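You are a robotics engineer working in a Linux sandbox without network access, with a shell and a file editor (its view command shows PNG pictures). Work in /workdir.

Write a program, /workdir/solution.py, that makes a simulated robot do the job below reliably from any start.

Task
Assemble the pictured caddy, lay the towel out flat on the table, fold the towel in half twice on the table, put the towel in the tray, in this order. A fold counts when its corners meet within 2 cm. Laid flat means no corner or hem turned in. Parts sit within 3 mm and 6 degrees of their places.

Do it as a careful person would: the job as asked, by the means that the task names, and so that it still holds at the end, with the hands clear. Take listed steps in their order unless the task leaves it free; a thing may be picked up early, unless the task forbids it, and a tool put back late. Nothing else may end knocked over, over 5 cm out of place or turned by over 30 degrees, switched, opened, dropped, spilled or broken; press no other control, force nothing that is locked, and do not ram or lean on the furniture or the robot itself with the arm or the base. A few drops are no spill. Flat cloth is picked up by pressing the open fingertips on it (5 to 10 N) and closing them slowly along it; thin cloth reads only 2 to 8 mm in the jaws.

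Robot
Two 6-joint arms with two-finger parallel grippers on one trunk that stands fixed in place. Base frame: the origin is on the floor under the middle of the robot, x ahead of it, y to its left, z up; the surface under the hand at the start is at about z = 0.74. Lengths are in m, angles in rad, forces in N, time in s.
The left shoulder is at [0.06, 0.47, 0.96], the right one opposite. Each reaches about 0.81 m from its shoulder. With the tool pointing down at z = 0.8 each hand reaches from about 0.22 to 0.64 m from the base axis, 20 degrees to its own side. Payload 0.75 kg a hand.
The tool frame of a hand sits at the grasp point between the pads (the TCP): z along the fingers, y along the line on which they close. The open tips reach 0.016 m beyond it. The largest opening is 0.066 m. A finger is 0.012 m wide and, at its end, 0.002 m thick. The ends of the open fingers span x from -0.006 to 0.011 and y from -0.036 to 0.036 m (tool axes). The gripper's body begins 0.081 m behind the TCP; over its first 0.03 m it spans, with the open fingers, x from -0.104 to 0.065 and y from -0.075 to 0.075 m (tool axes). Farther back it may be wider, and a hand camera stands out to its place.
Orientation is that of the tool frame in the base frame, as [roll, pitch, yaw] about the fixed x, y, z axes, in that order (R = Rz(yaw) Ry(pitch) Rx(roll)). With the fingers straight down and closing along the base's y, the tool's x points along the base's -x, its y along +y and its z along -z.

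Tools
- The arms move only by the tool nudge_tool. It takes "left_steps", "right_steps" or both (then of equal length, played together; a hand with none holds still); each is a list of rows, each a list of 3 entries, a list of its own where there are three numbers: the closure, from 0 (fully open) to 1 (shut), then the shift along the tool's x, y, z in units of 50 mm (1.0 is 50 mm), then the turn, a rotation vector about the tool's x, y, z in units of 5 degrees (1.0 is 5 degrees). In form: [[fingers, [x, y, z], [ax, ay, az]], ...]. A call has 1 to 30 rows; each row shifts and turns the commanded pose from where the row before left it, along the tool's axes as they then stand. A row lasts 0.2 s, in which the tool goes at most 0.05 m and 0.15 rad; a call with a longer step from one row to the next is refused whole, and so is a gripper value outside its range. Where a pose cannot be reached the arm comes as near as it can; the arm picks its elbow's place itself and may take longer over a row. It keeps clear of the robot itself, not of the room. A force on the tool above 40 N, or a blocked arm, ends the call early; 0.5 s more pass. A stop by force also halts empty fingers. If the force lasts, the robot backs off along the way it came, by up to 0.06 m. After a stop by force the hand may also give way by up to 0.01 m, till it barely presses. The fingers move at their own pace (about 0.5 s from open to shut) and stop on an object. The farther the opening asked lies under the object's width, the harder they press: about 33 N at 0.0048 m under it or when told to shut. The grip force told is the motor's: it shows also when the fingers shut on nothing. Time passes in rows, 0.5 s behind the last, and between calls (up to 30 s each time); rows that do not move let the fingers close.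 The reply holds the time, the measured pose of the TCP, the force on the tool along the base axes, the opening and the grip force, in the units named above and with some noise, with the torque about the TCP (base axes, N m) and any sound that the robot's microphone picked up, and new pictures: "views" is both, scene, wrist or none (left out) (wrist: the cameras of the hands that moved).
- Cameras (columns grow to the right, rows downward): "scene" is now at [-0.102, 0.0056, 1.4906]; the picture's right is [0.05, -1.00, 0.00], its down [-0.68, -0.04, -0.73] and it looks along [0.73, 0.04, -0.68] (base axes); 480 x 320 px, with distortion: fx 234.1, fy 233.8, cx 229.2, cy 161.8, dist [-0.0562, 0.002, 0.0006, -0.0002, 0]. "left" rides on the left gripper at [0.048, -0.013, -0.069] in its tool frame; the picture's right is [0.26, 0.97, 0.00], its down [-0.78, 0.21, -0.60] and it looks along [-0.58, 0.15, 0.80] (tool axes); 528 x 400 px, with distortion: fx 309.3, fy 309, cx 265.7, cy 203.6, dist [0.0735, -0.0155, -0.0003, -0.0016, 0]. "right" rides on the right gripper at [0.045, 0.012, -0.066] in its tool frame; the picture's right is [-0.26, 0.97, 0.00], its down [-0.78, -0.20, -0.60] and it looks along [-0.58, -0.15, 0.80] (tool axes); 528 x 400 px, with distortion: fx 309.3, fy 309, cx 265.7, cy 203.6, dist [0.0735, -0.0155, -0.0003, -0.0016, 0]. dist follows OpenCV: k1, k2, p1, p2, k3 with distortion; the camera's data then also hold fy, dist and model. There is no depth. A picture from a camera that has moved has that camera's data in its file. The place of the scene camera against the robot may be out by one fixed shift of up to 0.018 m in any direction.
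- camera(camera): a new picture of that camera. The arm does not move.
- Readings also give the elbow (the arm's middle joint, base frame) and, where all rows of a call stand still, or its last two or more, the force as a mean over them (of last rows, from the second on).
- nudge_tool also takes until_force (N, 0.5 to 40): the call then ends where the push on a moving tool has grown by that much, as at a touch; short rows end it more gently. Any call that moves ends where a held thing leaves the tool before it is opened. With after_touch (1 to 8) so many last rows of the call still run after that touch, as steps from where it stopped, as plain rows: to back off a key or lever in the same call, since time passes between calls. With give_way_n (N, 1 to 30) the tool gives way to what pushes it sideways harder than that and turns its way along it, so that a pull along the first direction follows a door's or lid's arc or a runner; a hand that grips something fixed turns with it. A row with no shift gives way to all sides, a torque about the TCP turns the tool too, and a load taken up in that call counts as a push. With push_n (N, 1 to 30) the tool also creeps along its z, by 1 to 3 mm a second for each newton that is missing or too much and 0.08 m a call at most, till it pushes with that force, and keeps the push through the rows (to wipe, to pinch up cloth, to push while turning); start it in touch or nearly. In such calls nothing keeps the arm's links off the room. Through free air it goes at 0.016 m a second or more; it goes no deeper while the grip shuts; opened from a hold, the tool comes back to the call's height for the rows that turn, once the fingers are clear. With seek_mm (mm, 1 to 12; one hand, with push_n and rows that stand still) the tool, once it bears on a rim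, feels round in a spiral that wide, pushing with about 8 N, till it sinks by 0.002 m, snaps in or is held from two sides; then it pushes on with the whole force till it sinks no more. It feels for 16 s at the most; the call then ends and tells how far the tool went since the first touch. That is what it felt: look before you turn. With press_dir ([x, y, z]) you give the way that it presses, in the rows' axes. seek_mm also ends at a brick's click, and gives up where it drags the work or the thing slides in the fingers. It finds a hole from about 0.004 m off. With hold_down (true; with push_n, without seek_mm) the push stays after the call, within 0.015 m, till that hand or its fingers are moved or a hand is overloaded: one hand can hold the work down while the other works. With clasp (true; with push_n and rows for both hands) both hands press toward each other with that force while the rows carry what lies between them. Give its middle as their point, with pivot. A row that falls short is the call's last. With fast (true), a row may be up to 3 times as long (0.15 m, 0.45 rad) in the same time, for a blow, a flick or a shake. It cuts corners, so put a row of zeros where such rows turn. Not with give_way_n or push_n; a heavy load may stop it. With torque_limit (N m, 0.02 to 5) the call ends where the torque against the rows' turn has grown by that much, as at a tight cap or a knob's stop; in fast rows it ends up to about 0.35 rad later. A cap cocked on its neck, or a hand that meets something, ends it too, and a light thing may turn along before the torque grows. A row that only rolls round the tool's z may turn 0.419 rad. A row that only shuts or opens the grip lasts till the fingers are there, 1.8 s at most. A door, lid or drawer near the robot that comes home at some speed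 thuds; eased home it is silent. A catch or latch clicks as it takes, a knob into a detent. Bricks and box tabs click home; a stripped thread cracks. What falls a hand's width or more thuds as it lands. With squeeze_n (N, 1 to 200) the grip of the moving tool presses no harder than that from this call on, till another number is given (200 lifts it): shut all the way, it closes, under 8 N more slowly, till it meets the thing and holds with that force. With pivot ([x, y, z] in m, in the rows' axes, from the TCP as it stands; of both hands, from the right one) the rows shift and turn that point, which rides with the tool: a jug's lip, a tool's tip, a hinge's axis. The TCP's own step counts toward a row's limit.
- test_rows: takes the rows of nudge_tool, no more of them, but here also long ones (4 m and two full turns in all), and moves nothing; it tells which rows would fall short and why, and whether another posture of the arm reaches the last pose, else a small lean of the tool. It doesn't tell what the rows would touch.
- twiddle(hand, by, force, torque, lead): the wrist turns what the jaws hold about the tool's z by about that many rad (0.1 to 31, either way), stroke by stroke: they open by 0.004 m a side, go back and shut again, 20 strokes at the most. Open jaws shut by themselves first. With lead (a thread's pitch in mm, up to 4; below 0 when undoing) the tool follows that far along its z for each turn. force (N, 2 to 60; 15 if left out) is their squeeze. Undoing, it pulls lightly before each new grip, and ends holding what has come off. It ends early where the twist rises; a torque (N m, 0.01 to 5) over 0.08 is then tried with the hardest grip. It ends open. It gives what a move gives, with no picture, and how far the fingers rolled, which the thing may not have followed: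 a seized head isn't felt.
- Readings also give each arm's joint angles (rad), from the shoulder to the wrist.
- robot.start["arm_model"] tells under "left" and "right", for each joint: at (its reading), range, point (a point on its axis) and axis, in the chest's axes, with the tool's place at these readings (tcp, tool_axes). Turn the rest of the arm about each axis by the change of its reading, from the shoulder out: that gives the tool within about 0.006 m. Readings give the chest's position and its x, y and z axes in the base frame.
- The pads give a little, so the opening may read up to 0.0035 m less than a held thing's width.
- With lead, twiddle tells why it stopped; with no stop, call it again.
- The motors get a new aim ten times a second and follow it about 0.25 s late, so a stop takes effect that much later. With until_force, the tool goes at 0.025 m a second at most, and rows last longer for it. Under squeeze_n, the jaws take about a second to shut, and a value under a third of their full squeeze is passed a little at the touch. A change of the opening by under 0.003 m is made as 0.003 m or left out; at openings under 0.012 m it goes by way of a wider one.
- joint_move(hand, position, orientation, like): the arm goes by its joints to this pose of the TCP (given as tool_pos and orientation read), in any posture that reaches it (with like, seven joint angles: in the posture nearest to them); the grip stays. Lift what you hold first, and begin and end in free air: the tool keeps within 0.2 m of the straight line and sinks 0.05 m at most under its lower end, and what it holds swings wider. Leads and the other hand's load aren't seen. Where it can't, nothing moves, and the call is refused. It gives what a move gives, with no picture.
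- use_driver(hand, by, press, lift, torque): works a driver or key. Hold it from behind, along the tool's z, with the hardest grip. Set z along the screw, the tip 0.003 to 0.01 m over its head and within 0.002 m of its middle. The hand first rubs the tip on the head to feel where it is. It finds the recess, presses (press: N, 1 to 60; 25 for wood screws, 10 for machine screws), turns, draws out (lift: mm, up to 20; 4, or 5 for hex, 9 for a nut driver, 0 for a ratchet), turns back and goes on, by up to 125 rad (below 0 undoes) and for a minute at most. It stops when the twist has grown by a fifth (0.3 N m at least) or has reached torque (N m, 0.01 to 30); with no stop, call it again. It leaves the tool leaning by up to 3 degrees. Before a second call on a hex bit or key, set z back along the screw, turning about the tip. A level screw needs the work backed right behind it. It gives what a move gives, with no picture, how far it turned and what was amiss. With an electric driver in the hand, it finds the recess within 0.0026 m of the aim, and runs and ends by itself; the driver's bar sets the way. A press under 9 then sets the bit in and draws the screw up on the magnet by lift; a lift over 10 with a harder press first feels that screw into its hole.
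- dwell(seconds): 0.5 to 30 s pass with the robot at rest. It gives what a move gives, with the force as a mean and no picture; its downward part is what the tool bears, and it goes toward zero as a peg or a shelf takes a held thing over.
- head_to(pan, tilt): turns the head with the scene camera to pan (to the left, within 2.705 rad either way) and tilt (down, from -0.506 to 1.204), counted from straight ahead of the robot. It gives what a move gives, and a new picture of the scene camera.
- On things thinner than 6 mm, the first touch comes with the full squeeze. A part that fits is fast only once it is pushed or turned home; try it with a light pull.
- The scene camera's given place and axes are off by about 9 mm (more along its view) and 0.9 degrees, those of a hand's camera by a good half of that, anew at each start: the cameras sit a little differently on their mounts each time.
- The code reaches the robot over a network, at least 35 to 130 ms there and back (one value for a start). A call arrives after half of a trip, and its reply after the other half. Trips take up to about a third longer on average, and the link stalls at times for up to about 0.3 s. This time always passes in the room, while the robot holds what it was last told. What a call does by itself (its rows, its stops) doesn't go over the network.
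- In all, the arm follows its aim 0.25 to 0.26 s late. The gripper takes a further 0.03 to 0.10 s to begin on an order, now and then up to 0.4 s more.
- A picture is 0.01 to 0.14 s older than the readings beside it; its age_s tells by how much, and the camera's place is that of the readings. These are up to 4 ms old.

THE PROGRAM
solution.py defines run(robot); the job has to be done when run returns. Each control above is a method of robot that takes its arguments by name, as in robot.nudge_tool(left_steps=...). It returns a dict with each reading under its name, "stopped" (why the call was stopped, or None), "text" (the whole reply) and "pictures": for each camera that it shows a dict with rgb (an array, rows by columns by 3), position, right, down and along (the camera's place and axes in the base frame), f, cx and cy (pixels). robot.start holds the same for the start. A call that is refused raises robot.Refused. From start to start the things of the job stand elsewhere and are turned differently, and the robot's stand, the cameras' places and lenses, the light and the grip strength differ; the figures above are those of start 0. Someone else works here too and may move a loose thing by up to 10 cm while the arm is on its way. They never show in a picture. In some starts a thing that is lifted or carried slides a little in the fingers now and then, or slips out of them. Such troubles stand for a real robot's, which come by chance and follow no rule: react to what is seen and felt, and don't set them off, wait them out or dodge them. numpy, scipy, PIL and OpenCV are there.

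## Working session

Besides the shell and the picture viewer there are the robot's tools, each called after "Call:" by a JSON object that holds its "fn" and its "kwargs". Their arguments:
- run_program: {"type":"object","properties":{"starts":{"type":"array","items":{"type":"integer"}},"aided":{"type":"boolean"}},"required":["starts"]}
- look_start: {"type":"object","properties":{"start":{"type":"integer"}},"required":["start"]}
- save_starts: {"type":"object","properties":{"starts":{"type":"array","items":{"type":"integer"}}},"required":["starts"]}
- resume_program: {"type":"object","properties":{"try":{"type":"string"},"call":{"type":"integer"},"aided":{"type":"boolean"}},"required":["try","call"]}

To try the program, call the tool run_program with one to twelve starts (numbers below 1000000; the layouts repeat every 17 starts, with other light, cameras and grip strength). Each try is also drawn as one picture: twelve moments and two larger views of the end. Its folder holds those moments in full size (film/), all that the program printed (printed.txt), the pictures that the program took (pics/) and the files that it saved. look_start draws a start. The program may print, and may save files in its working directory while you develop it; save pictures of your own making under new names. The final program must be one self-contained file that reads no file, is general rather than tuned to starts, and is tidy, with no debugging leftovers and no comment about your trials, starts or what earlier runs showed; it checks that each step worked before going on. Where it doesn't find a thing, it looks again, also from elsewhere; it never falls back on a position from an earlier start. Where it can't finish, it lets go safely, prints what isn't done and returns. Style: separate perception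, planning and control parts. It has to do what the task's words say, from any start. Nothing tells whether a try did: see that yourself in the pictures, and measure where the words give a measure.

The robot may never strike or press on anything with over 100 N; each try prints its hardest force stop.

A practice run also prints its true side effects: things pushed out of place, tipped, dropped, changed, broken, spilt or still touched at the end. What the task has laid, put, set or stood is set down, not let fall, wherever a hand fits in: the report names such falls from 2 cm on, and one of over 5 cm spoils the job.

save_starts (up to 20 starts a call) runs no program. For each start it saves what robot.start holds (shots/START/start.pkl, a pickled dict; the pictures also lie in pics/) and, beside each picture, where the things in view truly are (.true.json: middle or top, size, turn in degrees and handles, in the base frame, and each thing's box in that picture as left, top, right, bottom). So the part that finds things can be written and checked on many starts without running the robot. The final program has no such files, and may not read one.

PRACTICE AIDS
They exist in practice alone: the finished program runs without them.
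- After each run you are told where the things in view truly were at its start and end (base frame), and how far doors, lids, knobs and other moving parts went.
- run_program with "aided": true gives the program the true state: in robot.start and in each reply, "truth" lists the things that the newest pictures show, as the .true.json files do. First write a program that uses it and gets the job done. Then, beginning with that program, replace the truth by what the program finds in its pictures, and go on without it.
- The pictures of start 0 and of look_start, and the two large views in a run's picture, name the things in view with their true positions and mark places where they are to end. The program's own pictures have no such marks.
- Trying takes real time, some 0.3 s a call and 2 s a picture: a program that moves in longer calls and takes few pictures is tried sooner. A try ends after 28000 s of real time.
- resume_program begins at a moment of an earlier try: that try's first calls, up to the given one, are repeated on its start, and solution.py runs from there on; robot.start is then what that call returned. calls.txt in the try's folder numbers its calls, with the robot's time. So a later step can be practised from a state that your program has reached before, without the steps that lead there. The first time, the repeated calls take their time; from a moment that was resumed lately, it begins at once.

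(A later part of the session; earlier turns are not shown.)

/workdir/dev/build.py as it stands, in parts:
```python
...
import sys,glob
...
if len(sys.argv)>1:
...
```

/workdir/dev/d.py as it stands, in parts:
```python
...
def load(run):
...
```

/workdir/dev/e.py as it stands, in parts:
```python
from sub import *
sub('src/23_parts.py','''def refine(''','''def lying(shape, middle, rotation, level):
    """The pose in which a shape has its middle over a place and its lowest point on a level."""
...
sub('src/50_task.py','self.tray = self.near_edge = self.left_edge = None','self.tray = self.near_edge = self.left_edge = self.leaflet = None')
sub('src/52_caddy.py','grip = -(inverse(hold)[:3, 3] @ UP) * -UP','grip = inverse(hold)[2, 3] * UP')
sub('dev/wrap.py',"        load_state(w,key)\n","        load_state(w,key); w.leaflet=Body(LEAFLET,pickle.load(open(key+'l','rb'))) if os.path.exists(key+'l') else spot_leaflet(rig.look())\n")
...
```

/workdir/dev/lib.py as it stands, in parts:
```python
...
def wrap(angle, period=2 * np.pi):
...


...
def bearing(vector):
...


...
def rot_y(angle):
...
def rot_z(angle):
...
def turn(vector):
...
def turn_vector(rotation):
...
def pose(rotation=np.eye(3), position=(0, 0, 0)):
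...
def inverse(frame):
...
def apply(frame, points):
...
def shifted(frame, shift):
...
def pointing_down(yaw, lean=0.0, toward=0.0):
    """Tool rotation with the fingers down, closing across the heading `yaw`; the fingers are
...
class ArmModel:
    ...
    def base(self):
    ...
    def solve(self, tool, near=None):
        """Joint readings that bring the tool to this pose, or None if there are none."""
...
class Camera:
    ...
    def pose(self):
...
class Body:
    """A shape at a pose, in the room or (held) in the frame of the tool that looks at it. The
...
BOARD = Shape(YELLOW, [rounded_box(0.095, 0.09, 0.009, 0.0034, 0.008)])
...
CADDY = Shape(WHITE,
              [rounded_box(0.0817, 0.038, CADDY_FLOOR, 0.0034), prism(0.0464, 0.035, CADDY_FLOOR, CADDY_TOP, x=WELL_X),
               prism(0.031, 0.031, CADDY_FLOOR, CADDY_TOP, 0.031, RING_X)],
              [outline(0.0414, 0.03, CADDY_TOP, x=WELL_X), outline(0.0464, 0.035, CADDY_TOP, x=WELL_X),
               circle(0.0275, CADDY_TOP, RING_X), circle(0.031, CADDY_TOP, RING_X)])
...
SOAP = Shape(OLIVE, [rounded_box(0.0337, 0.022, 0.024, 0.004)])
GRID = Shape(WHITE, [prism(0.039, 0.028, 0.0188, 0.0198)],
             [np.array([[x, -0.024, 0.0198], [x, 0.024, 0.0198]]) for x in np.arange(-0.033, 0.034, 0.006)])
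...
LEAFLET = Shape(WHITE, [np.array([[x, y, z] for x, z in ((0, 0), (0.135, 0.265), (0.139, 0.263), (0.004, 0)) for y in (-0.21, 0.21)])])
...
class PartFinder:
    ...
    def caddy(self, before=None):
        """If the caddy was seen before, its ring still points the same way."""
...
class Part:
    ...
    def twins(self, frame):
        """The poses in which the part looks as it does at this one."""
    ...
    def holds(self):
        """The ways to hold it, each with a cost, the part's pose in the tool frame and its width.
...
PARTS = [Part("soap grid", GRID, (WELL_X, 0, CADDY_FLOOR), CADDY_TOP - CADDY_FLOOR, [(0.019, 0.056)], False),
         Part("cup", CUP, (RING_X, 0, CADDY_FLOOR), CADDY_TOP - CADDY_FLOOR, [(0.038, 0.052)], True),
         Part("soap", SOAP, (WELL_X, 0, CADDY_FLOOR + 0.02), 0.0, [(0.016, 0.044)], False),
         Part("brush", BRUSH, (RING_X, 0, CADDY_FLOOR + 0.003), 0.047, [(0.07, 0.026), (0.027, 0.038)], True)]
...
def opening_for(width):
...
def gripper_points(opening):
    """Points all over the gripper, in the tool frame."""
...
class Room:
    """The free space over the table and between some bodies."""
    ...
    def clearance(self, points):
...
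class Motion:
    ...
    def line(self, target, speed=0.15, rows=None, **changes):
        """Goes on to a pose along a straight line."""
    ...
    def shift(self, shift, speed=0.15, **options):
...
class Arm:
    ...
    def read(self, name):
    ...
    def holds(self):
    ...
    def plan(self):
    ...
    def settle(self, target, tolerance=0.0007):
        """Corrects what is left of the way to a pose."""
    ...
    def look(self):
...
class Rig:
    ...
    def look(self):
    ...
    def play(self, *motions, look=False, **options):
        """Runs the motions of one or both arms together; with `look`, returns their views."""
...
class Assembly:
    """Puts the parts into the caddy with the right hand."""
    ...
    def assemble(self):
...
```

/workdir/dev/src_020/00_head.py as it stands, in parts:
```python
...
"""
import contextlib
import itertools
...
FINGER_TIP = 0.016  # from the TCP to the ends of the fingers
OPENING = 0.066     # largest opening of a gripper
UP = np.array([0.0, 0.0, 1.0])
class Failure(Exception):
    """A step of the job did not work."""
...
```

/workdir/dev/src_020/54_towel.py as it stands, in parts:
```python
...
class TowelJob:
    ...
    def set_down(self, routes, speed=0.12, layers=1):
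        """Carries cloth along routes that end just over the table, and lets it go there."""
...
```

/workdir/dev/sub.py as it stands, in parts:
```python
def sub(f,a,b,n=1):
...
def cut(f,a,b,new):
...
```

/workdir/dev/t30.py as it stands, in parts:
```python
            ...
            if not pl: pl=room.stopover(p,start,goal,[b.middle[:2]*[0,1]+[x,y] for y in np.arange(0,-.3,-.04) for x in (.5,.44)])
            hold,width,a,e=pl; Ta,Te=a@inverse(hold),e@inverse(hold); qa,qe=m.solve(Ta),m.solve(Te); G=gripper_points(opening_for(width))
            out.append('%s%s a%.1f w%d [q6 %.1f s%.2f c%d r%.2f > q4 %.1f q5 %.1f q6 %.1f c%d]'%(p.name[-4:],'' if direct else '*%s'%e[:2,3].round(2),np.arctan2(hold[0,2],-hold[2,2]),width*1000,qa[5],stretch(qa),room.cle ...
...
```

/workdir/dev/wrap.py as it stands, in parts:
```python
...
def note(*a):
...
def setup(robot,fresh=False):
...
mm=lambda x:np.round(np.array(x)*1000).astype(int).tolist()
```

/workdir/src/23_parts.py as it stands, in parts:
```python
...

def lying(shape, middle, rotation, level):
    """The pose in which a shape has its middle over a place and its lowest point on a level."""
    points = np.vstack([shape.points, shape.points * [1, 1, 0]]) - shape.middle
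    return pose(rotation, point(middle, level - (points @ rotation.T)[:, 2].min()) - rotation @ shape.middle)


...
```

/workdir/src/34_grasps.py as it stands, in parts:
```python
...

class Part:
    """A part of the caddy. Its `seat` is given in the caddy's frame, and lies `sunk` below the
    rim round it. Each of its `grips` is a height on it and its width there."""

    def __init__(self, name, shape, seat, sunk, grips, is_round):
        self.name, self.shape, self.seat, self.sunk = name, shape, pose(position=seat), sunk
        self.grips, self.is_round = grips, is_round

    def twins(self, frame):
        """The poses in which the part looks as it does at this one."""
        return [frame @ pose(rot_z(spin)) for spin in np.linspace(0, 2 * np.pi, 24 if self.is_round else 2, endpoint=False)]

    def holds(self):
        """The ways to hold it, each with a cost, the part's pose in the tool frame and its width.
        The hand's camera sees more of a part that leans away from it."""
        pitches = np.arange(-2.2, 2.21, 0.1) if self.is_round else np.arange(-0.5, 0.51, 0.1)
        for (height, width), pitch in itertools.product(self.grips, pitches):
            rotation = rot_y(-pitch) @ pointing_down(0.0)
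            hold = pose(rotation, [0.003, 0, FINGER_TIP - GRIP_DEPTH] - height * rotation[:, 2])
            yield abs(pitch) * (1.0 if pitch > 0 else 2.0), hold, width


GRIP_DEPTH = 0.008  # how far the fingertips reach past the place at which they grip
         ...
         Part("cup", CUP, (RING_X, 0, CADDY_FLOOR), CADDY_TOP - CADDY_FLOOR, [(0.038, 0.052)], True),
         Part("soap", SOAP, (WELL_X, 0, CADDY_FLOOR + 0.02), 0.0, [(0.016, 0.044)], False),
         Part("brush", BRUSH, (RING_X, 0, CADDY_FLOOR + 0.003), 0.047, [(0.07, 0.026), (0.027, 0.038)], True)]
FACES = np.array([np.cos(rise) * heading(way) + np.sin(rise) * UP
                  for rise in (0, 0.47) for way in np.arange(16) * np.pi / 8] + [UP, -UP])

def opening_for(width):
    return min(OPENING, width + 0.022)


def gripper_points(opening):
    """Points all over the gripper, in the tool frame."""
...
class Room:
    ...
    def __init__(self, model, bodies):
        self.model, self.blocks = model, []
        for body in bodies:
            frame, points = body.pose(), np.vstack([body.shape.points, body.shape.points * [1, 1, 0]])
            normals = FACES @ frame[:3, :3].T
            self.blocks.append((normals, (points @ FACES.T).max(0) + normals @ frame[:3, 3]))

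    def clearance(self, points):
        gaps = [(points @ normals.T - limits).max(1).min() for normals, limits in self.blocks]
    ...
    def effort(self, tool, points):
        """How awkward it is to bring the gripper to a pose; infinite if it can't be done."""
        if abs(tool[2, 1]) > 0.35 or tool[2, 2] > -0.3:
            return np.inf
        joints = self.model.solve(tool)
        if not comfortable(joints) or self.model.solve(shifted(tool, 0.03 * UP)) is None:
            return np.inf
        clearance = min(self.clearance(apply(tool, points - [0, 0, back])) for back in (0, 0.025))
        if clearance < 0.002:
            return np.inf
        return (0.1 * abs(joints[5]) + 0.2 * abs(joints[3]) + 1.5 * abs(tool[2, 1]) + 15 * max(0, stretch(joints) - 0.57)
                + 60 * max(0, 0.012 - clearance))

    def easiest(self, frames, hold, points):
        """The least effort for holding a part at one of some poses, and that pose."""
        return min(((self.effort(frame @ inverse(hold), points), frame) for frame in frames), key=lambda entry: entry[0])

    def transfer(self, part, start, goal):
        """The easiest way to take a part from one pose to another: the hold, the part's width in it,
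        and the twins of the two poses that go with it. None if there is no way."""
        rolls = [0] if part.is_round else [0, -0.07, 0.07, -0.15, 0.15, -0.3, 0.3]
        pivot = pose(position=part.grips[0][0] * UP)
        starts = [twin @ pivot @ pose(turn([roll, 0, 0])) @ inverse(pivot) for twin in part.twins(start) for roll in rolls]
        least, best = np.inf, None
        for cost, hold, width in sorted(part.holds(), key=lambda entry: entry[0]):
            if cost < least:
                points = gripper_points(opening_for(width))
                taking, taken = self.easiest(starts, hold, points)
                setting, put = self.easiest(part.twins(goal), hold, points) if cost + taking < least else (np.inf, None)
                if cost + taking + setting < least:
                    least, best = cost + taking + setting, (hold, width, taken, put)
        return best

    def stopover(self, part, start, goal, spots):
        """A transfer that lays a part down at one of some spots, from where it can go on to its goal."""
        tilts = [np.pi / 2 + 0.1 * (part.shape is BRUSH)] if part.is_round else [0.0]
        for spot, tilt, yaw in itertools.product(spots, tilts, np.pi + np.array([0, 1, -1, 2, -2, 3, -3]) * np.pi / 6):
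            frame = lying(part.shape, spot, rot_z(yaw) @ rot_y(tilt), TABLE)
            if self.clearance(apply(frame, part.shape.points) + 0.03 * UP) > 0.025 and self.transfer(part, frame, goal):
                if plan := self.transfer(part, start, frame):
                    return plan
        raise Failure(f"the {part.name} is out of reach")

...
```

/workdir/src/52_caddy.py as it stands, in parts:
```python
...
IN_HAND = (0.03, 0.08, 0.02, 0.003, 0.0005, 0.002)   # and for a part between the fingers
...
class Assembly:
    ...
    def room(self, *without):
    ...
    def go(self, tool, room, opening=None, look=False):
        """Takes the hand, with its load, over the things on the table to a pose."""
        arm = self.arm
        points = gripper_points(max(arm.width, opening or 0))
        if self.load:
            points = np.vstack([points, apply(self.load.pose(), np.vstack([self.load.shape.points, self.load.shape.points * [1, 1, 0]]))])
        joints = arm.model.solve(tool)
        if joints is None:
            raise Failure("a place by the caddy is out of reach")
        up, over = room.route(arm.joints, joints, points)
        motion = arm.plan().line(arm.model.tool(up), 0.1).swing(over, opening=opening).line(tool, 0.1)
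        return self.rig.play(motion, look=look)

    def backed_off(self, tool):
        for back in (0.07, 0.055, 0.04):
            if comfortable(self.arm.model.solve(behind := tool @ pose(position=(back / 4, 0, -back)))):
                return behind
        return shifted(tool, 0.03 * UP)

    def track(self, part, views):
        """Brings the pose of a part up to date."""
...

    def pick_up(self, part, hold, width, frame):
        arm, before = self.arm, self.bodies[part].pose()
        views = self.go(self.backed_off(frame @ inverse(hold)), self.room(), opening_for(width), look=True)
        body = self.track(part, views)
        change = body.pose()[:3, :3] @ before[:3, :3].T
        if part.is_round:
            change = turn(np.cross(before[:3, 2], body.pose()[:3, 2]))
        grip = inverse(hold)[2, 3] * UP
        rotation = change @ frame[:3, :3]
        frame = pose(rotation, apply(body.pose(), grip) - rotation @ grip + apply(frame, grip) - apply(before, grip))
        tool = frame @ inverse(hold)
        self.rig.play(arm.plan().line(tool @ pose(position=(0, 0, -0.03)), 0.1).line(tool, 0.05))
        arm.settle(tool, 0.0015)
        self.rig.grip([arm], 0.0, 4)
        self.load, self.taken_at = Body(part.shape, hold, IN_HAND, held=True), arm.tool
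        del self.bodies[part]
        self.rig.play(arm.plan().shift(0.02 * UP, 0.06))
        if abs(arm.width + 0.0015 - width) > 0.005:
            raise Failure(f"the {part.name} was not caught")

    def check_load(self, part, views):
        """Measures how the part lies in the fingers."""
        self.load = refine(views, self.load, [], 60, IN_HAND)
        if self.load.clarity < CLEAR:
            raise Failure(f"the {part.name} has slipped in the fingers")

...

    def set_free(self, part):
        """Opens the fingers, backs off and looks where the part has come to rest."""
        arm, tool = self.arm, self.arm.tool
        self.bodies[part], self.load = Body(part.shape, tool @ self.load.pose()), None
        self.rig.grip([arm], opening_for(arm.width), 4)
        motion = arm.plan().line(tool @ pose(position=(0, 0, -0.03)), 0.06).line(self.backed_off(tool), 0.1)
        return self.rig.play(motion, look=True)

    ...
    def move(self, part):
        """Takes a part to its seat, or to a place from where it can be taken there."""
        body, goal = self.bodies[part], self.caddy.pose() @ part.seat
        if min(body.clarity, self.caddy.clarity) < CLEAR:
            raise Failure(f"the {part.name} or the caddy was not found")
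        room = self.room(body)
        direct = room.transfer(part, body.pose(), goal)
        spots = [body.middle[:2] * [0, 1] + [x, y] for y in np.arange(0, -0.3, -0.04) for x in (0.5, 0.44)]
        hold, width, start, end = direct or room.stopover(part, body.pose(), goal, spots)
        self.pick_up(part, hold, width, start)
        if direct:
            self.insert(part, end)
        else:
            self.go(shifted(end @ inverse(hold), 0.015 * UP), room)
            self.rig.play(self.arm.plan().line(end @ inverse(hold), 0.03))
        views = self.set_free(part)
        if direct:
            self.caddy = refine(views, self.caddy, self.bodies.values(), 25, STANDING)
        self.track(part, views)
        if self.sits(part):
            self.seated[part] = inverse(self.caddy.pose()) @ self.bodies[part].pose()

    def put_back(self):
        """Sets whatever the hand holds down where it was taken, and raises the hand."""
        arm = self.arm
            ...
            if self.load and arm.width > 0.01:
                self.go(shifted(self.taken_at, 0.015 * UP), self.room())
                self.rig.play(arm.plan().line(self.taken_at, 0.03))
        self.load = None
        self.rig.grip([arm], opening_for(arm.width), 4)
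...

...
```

```bash
cd /workdir/dev && cat d.py && cat t21.py && python3 t21.py 2>&1 | head -40
```

```text
from lib import *
import pickle,glob,json,time,os,sys
from mont import mont
np.set_printoptions(precision=3,suppress=True,linewidth=200)
def readlog(run):
    p=glob.glob(f'/workdir/runs/{run}*/log.pkl') if not os.path.isdir(f'/workdir/runs/{run}') else [f'/workdir/runs/{run}/log.pkl']
    f=open(p[0],'rb'); L=[]
    while True:
        try: L.append(pickle.load(f))
        except Exception: break
    return L[0] if isinstance(L[0],list) else L
class Rb: pass
def load(run):
    L=readlog(run); r=Rb(); r.start=L[0][2]; num=(run if 'start' in run else glob.glob(f'/workdir/runs/{run}*')[0]).split('start')[-1]; k0=f'/workdir/dev/cache/start_{num}.pkl'
    if r.start['t']>0: r.start=pickle.load(open(k0 if os.path.exists(k0) else f'/workdir/shots/{num}/start.pkl','rb'))
    rig=Rig(r); w=rig.w=Workplace(rig)
    if os.path.exists(f'/workdir/dev/cache/h{num}.pkl') and int(run[:3])>19:
        vals,poses,w.toMine,rig.camera.seat,rig.camera.wood=pickle.load(open(f'/workdir/dev/cache/h{num}.pkl','rb'))
    else: vals,poses,w.toMine=pickle.load(open(f'/workdir/dev/cache/{num}.pkl','rb'))
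    for u,v in zip(rig.left.model.unknowns+rig.right.model.unknowns+[rig.camera.mount],vals): u.value[:]=v
    w.tray,w.near_edge,w.left_edge=[Body(s,p) for s,p in zip((TRAY,TABLE_EDGE,TABLE_EDGE),poses)]
    V={'scene':[],'left':[],'right':[]}; T={}
    for i,(n,k,rep) in enumerate(L):
        rig.reading.update(rep); T={**T,**{t['name']:t for t in rep.get('truth',[])}}
        for c,p in rep.get('pictures',{}).items():
            v=View(rig.camera,p) if c=='scene' else getattr(rig,c).view(p); v.call=i; v.truth=T; V[c].append(v)
    return rig,V,T
def bgr(v,sc=1,mask=False):
    im=np.ascontiguousarray(v.rgb[...,::-1]).copy()
    if mask: im[~v.clear]=im[~v.clear]//2+np.uint8([70,0,0])
    return cv2.resize(im,None,fx=sc,fy=sc,interpolation=cv2.INTER_CUBIC)
def dots(im,uv,col=(0,0,255),sc=1,r=1.):
    for u in uv:
        if abs(u).max()<3000: cv2.circle(im,tuple(np.round(((u+.5)*sc-.5)*16).astype(int)),int(r*16),col,-1,cv2.LINE_AA,4)
    return im
def show(v,matches,sc=1,mask=True):
    im=bgr(v,sc,mask)
    for e in matches:
        if e.view is v and len(e.points):
            ok=(abs(e.residuals())<1.3)&(e.weights>0); uv=v.camera.project(apply(e.relative(),e.points))
            dots(im,uv[ok],(0,200,0),sc); dots(im,uv[~ok],(0,0,255),sc)
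    return im
def tpose(t,off=0):
    return pose(rot_z(np.radians(t['yaw'])+off),point(t['centre'],t['foot_top_z'][0]))
def crop(v,P,half,sc):
    u=v.project(np.array(P,float)); M=np.float32([[sc,0,(half-u[0]+.5)*sc-.5],[0,sc,(half-u[1]+.5)*sc-.5]])
    return cv2.warpAffine(bgr(v),M,(int(2*half*sc),)*2,flags=cv2.INTER_CUBIC),lambda uv:uv@M[:,:2].T+M[:,2]
def bestviews(views,P,n,r=.03):
    sc=[]
    for v in views:
        uv=v.project(np.array(P)+circle(r,0)); sc.append(lookup(v.clear,uv).mean()**4/length(v.eye()-P))
    return [views[i] for i in np.argsort(sc)[::-1][:n]]
class Replay:
    class Refused(Exception): pass
    def __init__(s,run): s.L=readlog(run); s.start=s.L[0][2]; s.i=0; s.n=0; s.truth={t['name']:t for r in s.L for t in r[2].get('truth',[])}
    def __getattr__(s,n):
        def f(**k):
            s.i+=1
            assert s.L[s.i][0]==n,(s.i,n,s.L[s.i][0])
            while n=='nudge_tool' and 'views' in k and not s.L[s.i][2].get('pictures'): s.i+=1
            return s.L[s.i][2]
        return f

def topview(views,chart,z=.742):
    return np.uint8(np.dstack([chart.merge(views,[v.smooth[...,c] for v in views],z)[0] for c in (2,1,0)]))
def flip(im): return np.ascontiguousarray(im[::-1,::-1])
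def drawtips(o,views,sc=1,truth=None,tips=None):
    im=cv2.resize(topview(views,o.chart),None,fx=sc,fy=sc); c=o.chart.cells
    dots(im,c(o.contour[o.sure])[::3],(0,255,0),sc,.6); dots(im,c(o.contour[~o.sure])[::3],(255,0,0),sc,.6)
    for t in (o.tips() if tips is None else tips): dots(im,c([t.inside(d) for d in (0,.004,.008,.012)]),(0,0,0),sc,1.5)
    if truth is not None: dots(im,c(truth),(255,0,255),sc,2)
    return flip(im)
def tile(ims,cols,name='a'):
    H=max(i.shape[0] for i in ims); W=max(i.shape[1] for i in ims); ims=[np.pad(i,((0,H-i.shape[0]+2),(0,W-i.shape[1]+2),(0,0))) for i in ims]
    ims+=[0*ims[0]]*(-len(ims)%cols); cv2.imwrite(f'/workdir/view/{name}.png',np.vstack([np.hstack(ims[i:i+cols]) for i in range(0,len(ims),cols)]))
from d import *
def things(s):
    T={}
    for c in ('left','right','scene'):
        d=json.load(open(glob.glob(f'/workdir/shots/{s}/pics/*{c}.true.json')[0])); d=d if isinstance(d,list) else d.get('things',d)
        T.update({t['name']:t for t in d})
    return T
if __name__=='__main__':
  for s in range(17):
    T=things(s)
    out=[]
    for n in ('sink caddy','yellow soap board','soap grid','brush cup','olive soap','pot brush'):
        t=T.get(n)
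        out.append('%s %s y%d t%d'%(n.split()[-1][:4],np.round(np.array(t['centre'])*1000).astype(int).tolist(),t['yaw'],t['tilt']) if t else n+'?')
    print(s,'|'.join(out).replace(', ',','))
0 cadd [320,-445,751] y-92 t0|boar [496,-469,744] y-84 t0|grid [445,-431,758] y-84 t0|cup [457,-567,773] y96 t0|soap [575,-410,760] y-93 t0|brus [642,-639,756] y52 t96
1 cadd [382,-482,751] y73 t0|boar [556,-445,744] y-93 t0|grid [548,-432,758] y-6 t0|cup [506,-500,773] y-93 t0|soap [642,-377,760] y99 t0|brus [578,-516,790] y177 t0
2 cadd [326,-555,751] y109 t0|boar [505,-465,744] y-90 t0|grid [405,-396,754] y16 t9|cup [578,-541,773] y-121 t0|soap [581,-392,760] y-74 t0|brus [642,-472,776] y-90 t63
3 cadd [319,-424,751] y-62 t0|boar [505,-365,744] y-90 t0|grid [440,-306,758] y89 t0|cup [454,-474,770] y-71 t14|soap [566,-333,760] y-179 t0|brus [552,-405,790] y113 t0
4 cadd [333,-363,751] y102 t0|yellow soap board?|grid [458,-322,758] y-90 t0|cup [450,-456,773] y-23 t0|soap [586,-308,760] y-123 t0|brus [528,-546,756] y-11 t96
5 cadd [362,-569,751] y-94 t0|yellow soap board?|grid [485,-484,758] y105 t0|cup [550,-600,773] y82 t0|soap [629,-461,760] y-120 t0|brus [632,-548,790] y50 t0
6 cadd [317,-466,751] y-81 t0|boar [513,-478,744] y-92 t0|grid [451,-403,758] y10 t0|cup [429,-564,773] y-163 t0|soap [596,-431,760] y-149 t0|brus [595,-518,790] y-54 t0
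7 cadd [379,-559,751] y-87 t0|boar [555,-465,744] y-90 t0|grid [501,-402,758] y-77 t0|cup [481,-574,770] y-91 t14|soap [652,-455,759] y-107 t13|brus [503,-492,790] y-51 t0
8 cadd [325,-493,751] y-61 t0|boar [509,-424,744] y-91 t0|grid [505,-400,758] y-91 t0|cup [461,-481,773] y-91 t0|soap [598,-413,760] y-176 t0|brus [555,-483,790] y-91 t0
9 cadd [329,-448,751] y-96 t0|boar [504,-422,744] y-95 t0|grid [435,-399,758] y-9 t0|cup [477,-501,773] y-177 t0|soap [591,-353,760] y151 t0|brus [684,-427,756] y66 t96
10 cadd [361,-500,751] y-94 t0|boar [577,-421,744] y-95 t0|grid [534,-374,758] y-95 t0|cup [526,-475,773] y-95 t0|soap [652,-403,760] y-71 t0|brus [596,-495,790] y159 t0
11 cadd [330,-482,751] y-113 t0|boar [505,-465,744] y-90 t0|grid [493,-434,758] y21 t0|cup [445,-548,773] y9 t0|soap [601,-382,759] y-8 t11|brus [686,-560,756] y-93 t96
12 cadd [310,-445,751] y106 t0|boar [510,-368,744] y-89 t0|grid [542,-313,758] y-140 t0|cup [491,-441,773] y-171 t0|soap [423,-414,760] y-89 t0|brus [691,-468,757] y112 t97
13 cadd [332,-456,751] y-70 t0|boar [505,-465,744] y-90 t0|grid [473,-431,758] y79 t0|cup [527,-546,773] y-25 t0|soap [582,-452,760] y143 t0|brus [685,-537,756] y92 t96
14 cadd [358,-392,751] y-94 t0|boar [555,-415,744] y-90 t0|grid [501,-366,758] y76 t0|cup [479,-520,771] y132 t17|soap [632,-340,760] y146 t0|brus [572,-473,790] y18 t0
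15 cadd [328,-628,751] y-84 t0|boar [516,-579,744] y-93 t0|grid [471,-533,758] y-93 t0|cup [521,-626,773] y86 t0|soap [569,-514,760] y24 t0|brus [597,-631,790] y121 t0
16 cadd [383,-537,751] y-97 t0|boar [560,-532,744] y-84 t0|grid [535,-481,758] y36 t0|cup [552,-614,773] y35 t0|soap [654,-515,759] y-35 t11|brus [640,-608,790] y-25 t0
```

```bash
cd /workdir/dev && cat > t31.py <<'EOF'
from d import *
s=sys.argv[1]
rig,V,T=load(f'033_start{s}'); w=rig.w; w.leaflet=Body(LEAFLET,pickle.load(open(f'cache/h{s}.pkll','rb')))
P=pickle.load(open(f'cache/parts{s}.pkl','rb')); board,caddy=Body(BOARD,P[0]),Body(CADDY,P[1]); B={p:Body(p.shape,x) for p,x in zip(PARTS,P[2:])}
m=rig.right.model
for p in PARTS[:2]: B[p]=Body(p.shape,caddy.pose()@p.seat)
p=PARTS[2]; b=B.pop(p); bodies=[w.tray,w.leaflet,board,caddy,*B.values()]
print(b.pose(), B[PARTS[3]].pose())
for cost,hold,width in p.holds():
    G=gripper_points(opening_for(width)); o=[]
    for tw in p.twins(b.pose()):
        t=tw@inverse(hold); q=m.solve(t)
        o.append((None if q is None else q[3:].round(1), [round(1000*Room(m,[x]).clearance(apply(t,G))) for x in bodies]))
    for tw in p.twins(caddy.pose()@p.seat):
        t=tw@inverse(hold); q=m.solve(t)
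        o.append((None if q is None else q[3:].round(1), round(1000*Room(m,bodies).clearance(apply(t,G)))))
    print(round(cost,1),o)
EOF
python3 t31.py 3 | sed 's/array//g'
```

```text
[[ 1.    -0.021 -0.02   0.573]
 [ 0.021  1.    -0.02  -0.327]
 [ 0.02   0.02   1.     0.745]
 [ 0.     0.     0.     1.   ]] [[ 0.999  0.034  0.003  0.558]
 [-0.034  0.999  0.002 -0.4  ]
 [-0.003 -0.002  1.     0.747]
 [ 0.     0.     0.     1.   ]]
1.0 [(([-0.5,  0.3,  0.8]), [9, 9, 0, 9, 9, 9, -6]), (None, [10, 10, 1, 10, 10, 10, 1]), (([-0.7,  0.8,  2.4]), 7), (([ 0.6,  0.9, -2.5]), 7)]
0.8 [(([-0.2,  0.4,  0.5]), [10, 10, 1, 10, 10, 10, -7]), (None, [10, 10, 1, 10, 10, 10, -3]), (([-0.6,  0.7,  2.3]), 7), (([ 0.5,  0.8, -2.4]), 7)]
0.6 [(([-0.1,  0.6,  0.4]), [10, 10, 1, 10, 10, 10, -6]), (([ 0.1,  1.6, -2.9]), [10, 10, 1, 10, 10, 10, -5]), (([-0.5,  0.6,  2.1]), 7), (([ 0.5,  0.8, -2.3]), 7)]
0.4 [(([-0. ,  0.8,  0.3]), [11, 11, 2, 11, 11, 11, -4]), (([ 0.1,  1.4, -2.9]), [11, 11, 2, 11, 11, 11, -6]), (([-0.3,  0.6,  1.9]), 8), (([ 0.3,  0.7, -2.1]), 8)]
0.2 [(([0. , 0.9, 0.3]), [11, 11, 2, 11, 11, 11, -5]), (([ 0.1,  1.2, -2.9]), [11, 11, 2, 11, 11, 11, -5]), (([-0.2,  0.6,  1.6]), 8), (([ 0.2,  0.6, -1.9]), 8)]
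0.0 [(([0. , 1.1, 0.3]), [12, 12, 3, 12, 12, 12, -6]), (([ 0. ,  1.1, -2.9]), [12, 12, 3, 12, 12, 12, -3]), (([0. , 0.6, 1.4]), 8), (([ 0. ,  0.6, -1.7]), 8)]
0.1 [(([0.1, 1.3, 0.2]), [11, 11, 2, 11, 11, 11, -7]), (([ 0. ,  0.9, -2.8]), [11, 11, 2, 11, 11, 11, -6]), (([0.2, 0.6, 1.2]), 8), (([-0.2,  0.6, -1.5]), 8)]
0.2 [(([0.1, 1.4, 0.2]), [11, 11, 2, 11, 11, 11, -5]), (([-0. ,  0.7, -2.8]), [11, 11, 2, 11, 11, 11, -7]), (([0.3, 0.7, 1. ]), 8), (([-0.3,  0.6, -1.2]), 8)]
0.3 [(([0.1, 1.6, 0.2]), [11, 11, 2, 11, 11, 11, -2]), (([-0.1,  0.6, -2.7]), [10, 10, 1, 10, 10, 10, -6]), (([0.4, 0.8, 0.8]), 8), (([-0.5,  0.6, -1. ]), 8)]
0.4 [(None, [10, 10, 1, 10, 10, 10, 1]), (([-0.2,  0.4, -2.6]), [10, 10, 1, 10, 10, 10, -5]), (([0.5, 0.8, 0.7]), 7), (([-0.6,  0.7, -0.8]), 7)]
0.5 [(None, [10, 3, 1, 10, 10, 10, 5]), (([-0.5,  0.3, -2.3]), [10, 10, 1, 10, 10, 10, -5]), (([0.6, 0.9, 0.6]), 7), (([-0.7,  0.8, -0.7]), 7)]
```

```bash
cd /workdir/dev && cat sub.py && python3 - <<'EOF'
from sub import *
f='src/34_grasps.py'
sub(f,'''        """The ways to hold it, each with a cost, the part's pose in the tool frame and its width.
        The hand's camera sees more of a part that leans away from it."""
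        pitches = np.arange(-2.2, 2.21, 0.1) if self.is_round else np.arange(-0.5, 0.51, 0.1)
        for (height, width), pitch in itertools.product(self.grips, pitches):
            rotation = rot_y(-pitch) @ pointing_down(0.0)
            hold = pose(rotation, [0.003, 0, FINGER_TIP - GRIP_DEPTH] - height * rotation[:, 2])
            yield abs(pitch) * (1.0 if pitch > 0 else 2.0), hold, width
''','''        """The ways to hold it, cheapest first. The hand's camera sees more of a part that leans away from it."""
        pitches = np.arange(-2.2, 2.21, 0.1) if self.is_round else np.arange(-0.5, 0.51, 0.1)
        holds = []
        for (height, width), pitch, (spare, cost) in itertools.product(self.grips, pitches, ((0.022, 0.0), (0.011, 0.3))):
            rotation = rot_y(-pitch) @ pointing_down(0.0)
            frame = pose(rotation, [0.003, 0, FINGER_TIP - GRIP_DEPTH] - height * rotation[:, 2])
            holds.append(Hold(cost + abs(pitch) * (1.0 if pitch > 0 else 2.0), frame, height, width, min(OPENING, width + spare)))
        return sorted(holds, key=lambda hold: hold.cost)
''')
sub(f,'''class Part:
''','''# A part's pose in the tool frame, the height on it at which it is gripped, its width there, and
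# how far the fingers open to take it and to let it go.
Hold = collections.namedtuple("Hold", "cost frame height width opening")


class Part:
''')
sub(f,'[(0.016, 0.044)]','[(0.018, 0.044)]')
sub(f,'''def opening_for(width):
    return min(OPENING, width + 0.022)


''','')
sub(f,'''        for body in bodies:
            frame, points = body.pose(), np.vstack([body.shape.points, body.shape.points * [1, 1, 0]])
            normals = FACES @ frame[:3, :3].T
            self.blocks.append((normals, (points @ FACES.T).max(0) + normals @ frame[:3, 3]))
''','''        for body in bodies:
            frame = body.pose()
            normals = FACES @ frame[:3, :3].T
            for solid in body.shape.solids:
                self.blocks.append((normals, (filled(solid) @ FACES.T).max(0) + normals @ frame[:3, 3]))
''')
sub(f,'60 * max(0, 0.012 - clearance)','100 * max(0, 0.007 - clearance)')
sub(f,'''        return min(((self.effort(frame @ inverse(hold), points), frame) for frame in frames), key=lambda entry: entry[0])''',
'''        points, to_tool = gripper_points(hold.opening), inverse(hold.frame)
        return min(((self.effort(frame @ to_tool, points), frame) for frame in frames), key=lambda entry: entry[0])''')
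sub(f,'def easiest(self, frames, hold, points):','def easiest(self, frames, hold):')
cut(f,'''        """The easiest way to take a part from one pose''','    def stopover','''        """The easiest way to take a part from one pose to another: the hold, and the twins of the two
        poses that go with it. None if there is no way. A block is righted by the fingers as they shut."""
        rolls = [0] if part.is_round else [0, -0.07, 0.07, -0.15, 0.15, -0.3, 0.3]
        pivot = pose(position=part.grips[0][0] * UP)
        starts = [twin @ pivot @ pose(turn([roll, 0, 0])) @ inverse(pivot) for twin in part.twins(start) for roll in rolls]
        least, best = np.inf, None
        for hold in part.holds():
            if hold.cost < least:
                taking, taken = self.easiest(starts, hold)
                setting, put = self.easiest(part.twins(goal), hold) if hold.cost + taking < least else (np.inf, None)
                if hold.cost + taking + setting < least:
                    least, best = hold.cost + taking + setting, (hold, taken, put)
        return best

''')
sub('src/00_head.py','import contextlib','import collections\nimport contextlib')
f='src/23_parts.py'
sub(f,'''def lying(shape''','''def filled(points):
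    """The points of a shape, and those under them on its base."""
    return np.vstack([points, points * [1, 1, 0]])


def lying(shape''')
sub(f,'np.vstack([shape.points, shape.points * [1, 1, 0]]) - shape.middle','filled(shape.points) - shape.middle')
f='src/52_caddy.py'
sub(f,'np.vstack([self.load.shape.points, self.load.shape.points * [1, 1, 0]])','filled(self.load.shape.points)')
sub(f,'def backed_off(self, tool):','def behind(self, tool):')
sub(f,'solve(behind := tool @ pose(position=(back / 4, 0, -back)))):\n                return behind','solve(moved := tool @ pose(position=(back / 4, 0, -back)))):\n                return moved')
cut(f,'    def pick_up(','    def check_load','''    def pick_up(self, part, hold, frame):
        arm, before = self.arm, self.bodies[part].pose()
        views = self.go(self.behind(frame @ inverse(hold.frame)), self.room(), hold.opening, look=True)
        after = self.track(part, views).pose()
        change = turn(np.cross(before[:3, 2], after[:3, 2])) if part.is_round else rot_z(bearing(after[:3, 0]) - bearing(before[:3, 0]))
        rotation, grip = change @ frame[:3, :3], hold.height * UP
        tool = pose(rotation, apply(after, grip) - rotation @ grip) @ inverse(hold.frame)
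        self.rig.play(arm.plan().line(tool @ pose(position=(0, 0, -0.03)), 0.1).line(tool, 0.05))
        arm.settle(tool, 0.0015)
        self.rig.grip([arm], 0.0, 4)
        self.load, self.taken_at = Body(part.shape, hold.frame, IN_HAND, held=True), arm.tool
        del self.bodies[part]
        self.rig.play(arm.plan().shift(0.02 * UP, 0.06))
        if abs(arm.width + 0.0015 - hold.width) > 0.005:
            raise Failure(f"the {part.name} was not caught")

''')
sub(f,'def set_free(self, part):','def set_free(self, part, hold):')
sub(f,'''        self.rig.grip([arm], opening_for(arm.width), 4)
        motion = arm.plan().line(tool @ pose(position=(0, 0, -0.03)), 0.06).line(self.backed_off(tool), 0.1)''','''        self.rig.grip([arm], hold.opening, 4)
        motion = arm.plan().line(tool @ pose(position=(0, 0, -0.03)), 0.06).line(self.behind(tool), 0.1)''')
sub(f,'''        hold, width, start, end = direct or room.stopover(part, body.pose(), goal, spots)
        self.pick_up(part, hold, width, start)''','''        hold, start, end = direct or room.stopover(part, body.pose(), goal, spots)
        self.pick_up(part, hold, start)''')
sub(f,'''            self.go(shifted(end @ inverse(hold), 0.015 * UP), room)
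            self.rig.play(self.arm.plan().line(end @ inverse(hold), 0.03))
        views = self.set_free(part)''','''            self.set_down(end @ inverse(hold.frame))
        views = self.set_free(part, hold)''')
sub(f,'''    def set_free(''','''    def set_down(self, tool):
        self.go(shifted(tool, 0.015 * UP), self.room())
        self.rig.play(self.arm.plan().line(tool, 0.03))

    def set_free(''')
sub(f,'''                self.go(shifted(self.taken_at, 0.015 * UP), self.room())
                self.rig.play(arm.plan().line(self.taken_at, 0.03))
''','''                self.set_down(self.taken_at)
''')
sub(f,'opening_for(arm.width), 4)','min(OPENING, arm.width + 0.015), 4)')
EOF
python3 build.py && python3 - <<'EOF'
from sub import *
f='dev/t30.py'
sub(f,"hold,width,a,e=pl; Ta,Te=a@inverse(hold),e@inverse(hold); qa,qe=m.solve(Ta),m.solve(Te); G=gripper_points(opening_for(width))","H,a,e=pl; hold,width=H.frame,H.opening; Ta,Te=a@inverse(hold),e@inverse(hold); qa,qe=m.solve(Ta),m.solve(Te); G=gripper_points(width)")
EOF
time python3 t30.py 0 2 3 4 6 7 9 11 12 13 14 16
```

```text
def sub(f,a,b,n=1):
    f='/workdir/'+f; s=open(f).read(); assert s.count(a)>=1,(f,a); open(f,'w').write(s.replace(a,b) if n==0 else s.replace(a,b,n))
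def cut(f,a,b,new):
    "replaces from the start of a up to (not including) b; b=None: to the end"
    f='/workdir/'+f; s=open(f).read(); i=s.index(a); j=len(s) if b is None else s.index(b,i+1); open(f,'w').write(s[:i]+new+s[j:])
0 grid a-.0 w66 [q6 1.6 s.38 c9 r-.01 > q4 .0 q5 .5 q6 -1.3 c4] cup a.0 w66 [q6 -.1 s.41 c26 r.01 > q4 .0 q5 .6 q6 -.1 c11] soap a-.0 w66 [q6 -1.4 s.51 c7 r.00 > q4 .0 q5 .6 q6 -1.3 c10] rush*[ .54 -.62] a1.8 w60 [q6 -2.2 s.58 c3 r.08 > q4 -.1 q5 1.0 q6 -.8 c10] rush a.8 w48 [q6 -2.5 s.39 c4 r.00 > q4 .0 q5 1.5 q6 -.0 c13] 1.2
2 grid a-.0 w66 [q6 .0 s.36 c6 r-.09 > q4 -.0 q5 .6 q6 .7 c4] cup a.0 w66 [q6 -.1 s.53 c16 r.00 > q4 -.0 q5 .6 q6 -.1 c12] soap a-.0 w66 [q6 1.3 s.54 c8 r-.03 > q4 -.0 q5 .7 q6 .7 c10] rush*[ .54 -.61] a1.2 w60 [q6 2.7 s.54 c10 r-.25 > q4 .7 q5 .6 q6 -1.7 c8] rush a.9 w48 [q6 -2.5 s.38 c4 r.00 > q4 .0 q5 1.7 q6 -.1 c13] 1.5
3 grid a-.0 w66 [q6 -1.2 s.42 c9 r.00 > q4 .0 q5 .5 q6 1.4 c4] cup a.0 w66 [q6 1.1 s.41 c26 r.02 > q4 .0 q5 .7 q6 .1 c12] soap a-.0 w66 [q6 .3 s.53 c2 r-.05 > q4 .0 q5 .6 q6 1.4 c10] rush a.0 w48 [q6 -.1 s.51 c59 r-.00 > q4 .0 q5 .8 q6 .1 c14] 0.3
4 grid a-.0 w66 [q6 -1.2 s.43 c8 r.01 > q4 -.0 q5 .5 q6 -1.5 c4] cup a.0 w66 [q6 -.1 s.39 c28 r-.00 > q4 -.0 q5 .6 q6 .1 c10] soap a-.0 w66 [q6 -.7 s.55 c9 r.04 > q4 -.0 q5 .6 q6 -1.5 c10] rush a.7 w60 [q6 -2.3 s.56 c4 r.11 > q4 .1 q5 1.4 q6 .2 c3] 0.3
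6 grid a-.0 w66 [q6 .1 s.40 c10 r-.00 > q4 .0 q5 .5 q6 -1.5 c4] cup a.0 w66 [q6 .1 s.38 c29 r.00 > q4 .0 q5 .6 q6 .0 c10] soap a-.0 w66 [q6 -.4 s.54 c8 r.01 > q4 .0 q5 .6 q6 -1.5 c10] rush a.0 w48 [q6 -.0 s.54 c61 r.00 > q4 .0 q5 .7 q6 .0 c14] 0.2
7 grid a-.0 w66 [q6 1.4 s.44 c7 r-.01 > q4 .0 q5 .6 q6 1.3 c3] cup a.0 w66 [q6 1.1 s.45 c26 r-.01 > q4 .0 q5 .7 q6 .0 c12] soap a-.0 w66 [q6 -1.3 s.59 c4 r-.01 > q4 .0 q5 .7 q6 1.3 c10] rush a.0 w48 [q6 .1 s.45 c60 r.00 > q4 .0 q5 .8 q6 .0 c15] 0.3
9 grid a-.0 w66 [q6 .3 s.38 c9 r.01 > q4 .0 q5 .6 q6 -1.3 c4] cup a.0 w66 [q6 -.1 s.43 c28 r-.02 > q4 .0 q5 .6 q6 .0 c11] soap a-.0 w66 [q6 .7 s.55 c8 r.00 > q4 .0 q5 .6 q6 -1.3 c10] rush*[ .48 -.52] a-1.9 w49 [q6 .0 s.57 c3 r.11 > q4 -.1 q5 1.0 q6 2.6 c3] rush a1.2 w48 [q6 -2.0 s.31 c4 r.00 > q4 .0 q5 1.9 q6 .0 c11] 1.1
11 grid a-.0 w66 [q6 -.2 s.45 c7 r-.03 > q4 -.0 q5 .6 q6 -1.1 c3] cup a.0 w66 [q6 -.1 s.41 c28 r.01 > q4 -.0 q5 .7 q6 -.1 c10] soap a-.2 w66 [q6 .3 s.57 c7 r-.02 > q4 .3 q5 .6 q6 -1.5 c8] rush*[ .54 -.58] a-2.0 w49 [q6 -.0 s.57 c2 r.08 > q4 -.2 q5 1.3 q6 2.5 c7] rush a.9 w48 [q6 -2.4 s.37 c4 r.00 > q4 -.1 q5 1.7 q6 -.0 c13] 0.9
12 grid a-.0 w66 [q6 -.4 s.50 c7 r-.00 > q4 .0 q5 .5 q6 1.2 c4] cup a.0 w66 [q6 .0 s.43 c27 r.00 > q4 .0 q5 .5 q6 .0 c11] soap a-.0 w66 [q6 -1.4 s.35 c8 r-.03 > q4 .0 q5 .5 q6 1.2 c10] rush*[ .54 -.49] a1.9 w60 [q6 2.6 s.57 c7 r.01 > q4 -.1 q5 1.1 q6 -.5 c8] rush a1.2 w48 [q6 -1.8 s.35 c4 r.00 > q4 .0 q5 1.8 q6 .0 c11] 1.0
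13 grid a-.0 w66 [q6 -1.3 s.41 c7 r.03 > q4 -.1 q5 .4 q6 1.4 c4] cup a.0 w66 [q6 -.1 s.47 c28 r-.01 > q4 -.1 q5 .6 q6 .1 c12] soap a-.0 w66 [q6 .7 s.52 c7 r-.01 > q4 -.1 q5 .5 q6 1.4 c10] rush*[ .54 -.6 ] a2.2 w60 [q6 2.7 s.51 c4 r-.05 > q4 -.4 q5 1.5 q6 -.6 c9] rush a.8 w48 [q6 -2.5 s.37 c4 r.00 > q4 -.0 q5 1.6 q6 .0 c13] 1.1
14 grid a-.0 w66 [q6 -1.1 s.46 c9 r.01 > q4 -.0 q5 .6 q6 -1.2 c4] cup a.0 w66 [q6 1.0 s.44 c26 r.00 > q4 -.0 q5 .6 q6 -.1 c10] soap a-.0 w66 [q6 .8 s.59 c7 r.01 > q4 -.0 q5 .7 q6 -1.2 c10] rush a.0 w48 [q6 -.0 s.52 c59 r.01 > q4 -.0 q5 .8 q6 -.1 c15] 0.3
16 grid a-.0 w66 [q6 -.6 s.48 c8 r-.02 > q4 -.0 q5 .6 q6 -1.5 c4] cup a.0 w66 [q6 .0 s.51 c27 r-.01 > q4 -.0 q5 .7 q6 .0 c10] soap a.3 w66 [q6 -2.5 s.57 c7 r.03 > q4 .4 q5 .8 q6 1.1 c8] rush a-.1 w48 [q6 -.0 s.58 c60 r.01 > q4 -.0 q5 .7 q6 .0 c14] 0.4
real	0m17.222s
user	0m16.469s
sys	0m0.757s
```

```bash
cd /workdir/dev && python3 - <<'EOF'
from sub import *
f='src/34_grasps.py'
sub(f,"points, to_tool = gripper_points(hold.opening), inverse(hold.frame)","points, to_tool = np.vstack([gripper_points(hold.opening), gripper_points(hold.width)]), inverse(hold.frame)")
EOF
python3 build.py && python3 t30.py 4 && cat tw.py ex.py n.sh && python3 - <<'EOF'
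from d import *
rig,V,T=load('033_start3')
for k in ('sink caddy','soap grid','pot brush','olive soap'): print(T[k])
EOF
```

```text
4 grid a-.0 w66 [q6 -1.2 s.43 c8 r.01 > q4 -.0 q5 .5 q6 -1.5 c4] cup a.0 w66 [q6 -.1 s.39 c28 r-.00 > q4 -.0 q5 .6 q6 .1 c10] soap a-.0 w66 [q6 -.7 s.55 c9 r.04 > q4 -.0 q5 .6 q6 -1.5 c10] rush*[ .54 -.53] a1.6 w60 [q6 -1.9 s.49 c5 r.11 > q4 .0 q5 .8 q6 -.7 c10] rush a1.0 w48 [q6 -2.3 s.34 c4 r.00 > q4 -.0 q5 1.8 q6 .0 c13] 1.8
def truec(): return apply(W.toMine,W.rig.robot.truth['towel']['own_corners']) if 'towel' in W.rig.robot.truth else np.zeros((4,3))
def _pinched(r,rig,poses,op):
    rig.look(); c=truec()
    for a,T in poses.items():
        d=c-a.tips; k=np.linalg.norm(d,axis=1).argmin()
        note('  pinch #',rig.robot.n,a.side[0],'at',mm(fingertips(T)[:2]),'axis',round(np.degrees(bearing(T[:3,1]))),'lean',round(np.degrees(np.arccos(min(1,-T[2,2])))),'w',a.width,'corner',k,mm(d[k]),[mm(x) for j,x in enumerate(d) if j!=k and length(x)<.06],'moved',mm(inverse(T)[:3,:3]@(a.tips-fingertips(T)))[:2])
after(globals(),'pinch',_pinched)
after(Sheet,'__init__',lambda r,s,o:o.area>.035 and note('  sheet',mm(s.sides),'yaw',round(np.degrees(s.yaw)),'flaw',mm(s.flaw),'blunt',mm([t.bluntness for t in s.tips]),'ang',[round(np.degrees(t.angle)) for t in s.tips],'area',round(o.area/TOWEL_LENGTH/TOWEL_WIDTH,2)))
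after(globals(),'uppermost_peak',lambda r,*a:note('  left peak on top #',W.rig.robot.n,r))
after(TowelHands,'survey',lambda r,s:corners(W,'survey',False))
after(Spreading,'trail',lambda r,s:(corners(W,'trail',False),note('  tail',mm(s.lane.local(r[0].place)),'dist',mm(length(r[0].place-s.left.tips[:2])),'angle',round(np.degrees(r[0].angle)))))
after(Spreading,'lay_diagonal',lambda r,s,m:(corners(W,'diagonal',False),note('  peak',mm(r[0].place),round(np.degrees(r[0].angle)))))
after(Spreading,'free_corner',lambda r,s,o:note('  free',mm(r[0].place),round(np.degrees(r[0].angle)),round(r[0].roughness*1000,1)))
def report(f): note('RETRY #',W.rig.robot.n,f,'<-',' '.join(x.name for x in traceback.extract_tb(f.__traceback__) if x.name!='new'))

after(Spreading,'take_long_hem',lambda r,s:note('  span',mm(r)))
def tc(w): w.rig.look(); return apply(w.toMine,w.rig.robot.truth['towel']['own_corners'])
def slide(rig,moves,z,press=0,speed=.04):
    ms=[]; P={}
    for a,(p,q,ax) in moves.items():
        P[a]=T=pinch_pose(a.model,[(cost,p,way) for cost,way in swerves(ax,1.2)],TABLE+z)
        ms.append(a.plan().goto(shifted(T,.04*UP),opening=0.0).line(T,.05).wait(1,press=press).wait(1))
    rig.play(*ms)
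    note('   down',[(mm(a.tips-[0,0,TABLE]),float(a.read('mean force')[2])) for a in moves])
    rig.play(*[a.plan().line(shifted(P[a],point(q-p,0)),speed) for a,(p,q,ax) in moves.items()])
    note('   end',[(mm(a.tips-[0,0,TABLE]),float(a.read('ft_force')[2])) for a in moves])
    rig.play(*[a.plan().wait(1,press=0).shift(.06*UP,opening=.03) for a in moves])
def peek(a,target,off,roll=None):
    for r in ([roll] if roll is not None else [0,.5,-.5,1,-1,1.5,-1.5,2,-2]):
        T=gaze(a.camera.pose(),target+off,target,r)
        if comfortable(a.model.solve(T)): return a.rig.play(a.plan().goto(T,opening=a.opening and OPENING),look=True)[0]
    note('no peek')
#!/bin/bash
# n.sh RUN [grep pattern]: compact notes
for d in /workdir/runs/$1*; do echo "== $(basename $d)"; grep -v -E '^(Traceback|  File|    |$)' $d/notes.txt | grep -E "${2:-.}" | sed -e 's/0\././g; s/, /,/g; s/corners//; s/  */ /g' | cut -c1-${3:-170}; done
{'name': 'sink caddy', 'centre': [0.319, -0.424, 0.751], 'size': [0.164, 0.076, 0.022], 'yaw': -62.0, 'tilt': 0, 'foot_top_z': [0.74, 0.762]}
{'name': 'soap grid', 'centre': [0.44, -0.306, 0.758], 'size': [0.08, 0.056, 0.02], 'yaw': 89.0, 'tilt': 0, 'foot_top_z': [0.748, 0.768]}
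{'name': 'pot brush', 'centre': [0.552, -0.405, 0.79], 'size': [0.038, 0.038, 0.084], 'yaw': 113.0, 'tilt': 0, 'foot_top_z': [0.748, 0.832]}
{'name': 'olive soap', 'centre': [0.566, -0.333, 0.76], 'size': [0.068, 0.044, 0.024], 'yaw': -179.0, 'tilt': 0, 'foot_top_z': [0.748, 0.772]}
```

```bash
cd /workdir/dev && cat > cw.py <<'EOF'
TN={'soap grid':'soap grid','cup':'brush cup','soap':'olive soap','brush':'pot brush'}
def cmpb(name,frame,shape,b):
    t=W.rig.robot.truth.get(name)
    if not t: return '%s c%.2f'%(name.split()[-1][:4],b.clarity)
    mid=shape.middle*[1,1,0]+[0,0,.01] if shape is GRID else shape.middle
    y=np.degrees(wrap(bearing(frame[:3,0])-np.radians(t['yaw']),np.pi))
    return '%s c%.2f %s t%.0f/%d'%(name.split()[-1][:4],b.clarity,mm(apply(frame,mid)-apply(W.toMine,t['centre'])),np.degrees(np.arccos(min(1,frame[2,2]))),t['tilt'])+(' y%.1f'%y if shape in (CADDY,GRID,SOAP) else '')
def seat_truth(part):
    T=W.rig.robot.truth; c,t=T.get('sink caddy'),T.get(TN[part.name])
    if not c or not t: return ''
    d=rot_z(-np.radians(c['yaw']))@(np.array(t['centre'])-c['centre'])-part.seat[:3,3]*[1,1,0]
    return 'TRUE %s foot %d tilt %d'%(np.round(d[:2]*1000,1).tolist(),round(t['foot_top_z'][0]*1000-740),t['tilt'])+('' if part.is_round else ' yaw %d'%round(wrap(t['yaw']-c['yaw'],180)))
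after(Assembly,'survey',lambda r,s,*a:note('survey #',W.rig.robot.n,cmpb('sink caddy',s.caddy.pose(),CADDY,s.caddy),*[cmpb(TN[p.name],b.pose(),p.shape,b) for p,b in s.bodies.items()]))
after(Assembly,'track',lambda b,s,p,v:note(' track #',W.rig.robot.n,cmpb(TN[p.name],b.pose(),p.shape,b)))
after(Assembly,'pick_up',lambda r,s,p,h,f:(setattr(s,'H',h),note(' picked #',W.rig.robot.n,'w',s.arm.width,'pitch %.1f'%np.arctan2(h.frame[0,2],-h.frame[2,2]))))
def _load(r,s,p,v):
    d=s.load.pose()@inverse(s.H.frame); g=s.H.height*UP
    note(' load #',W.rig.robot.n,cmpb(TN[p.name],s.arm.tool@s.load.pose(),p.shape,s.load),'inhand',mm(apply(s.load.pose(),g)-apply(s.H.frame,g)),np.degrees(turn_vector(d[:3,:3])).round().astype(int).tolist(),cmpb('sink caddy',s.caddy.pose(),CADDY,s.caddy))
after(Assembly,'check_load',_load)
def _sits(r,s,p):
    f=inverse(s.caddy.pose()@p.seat)@s.bodies[p].pose()
    note('SITS #',W.rig.robot.n,'t',round(W.rig.reading['t']),p.name,r,np.round((apply(f,p.shape.middle)-p.shape.middle)*1000,1).tolist(),seat_truth(p))
after(Assembly,'sits',_sits)
after(Assembly,'insert',lambda r,s,p,g:note(' in #',W.rig.robot.n,np.round(1000*(s.arm.tool@s.load.pose()-s.caddy.pose()@p.seat)[:3,3],1).tolist(),'F',s.arm.read('ft_force').tolist()))
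EOF
sed -i "s#open('/workdir/dev/ex.py').read()+'\\\\n'#open('/workdir/dev/ex.py').read()+'\\\\n'+open('/workdir/dev/cw.py').read()+'\\\\n'#" build.py && grep -c cw.py build.py
cat > exp/c2.py <<'EOF'
@guarded
def run(robot):
    rig,w=setup(robot)
    Assembly(w).assemble()
    rig.look()
    note('END',*[p.name+' '+seat_truth(p) for p in PARTS])
EOF
python3 build.py c2
```

```text
1
```

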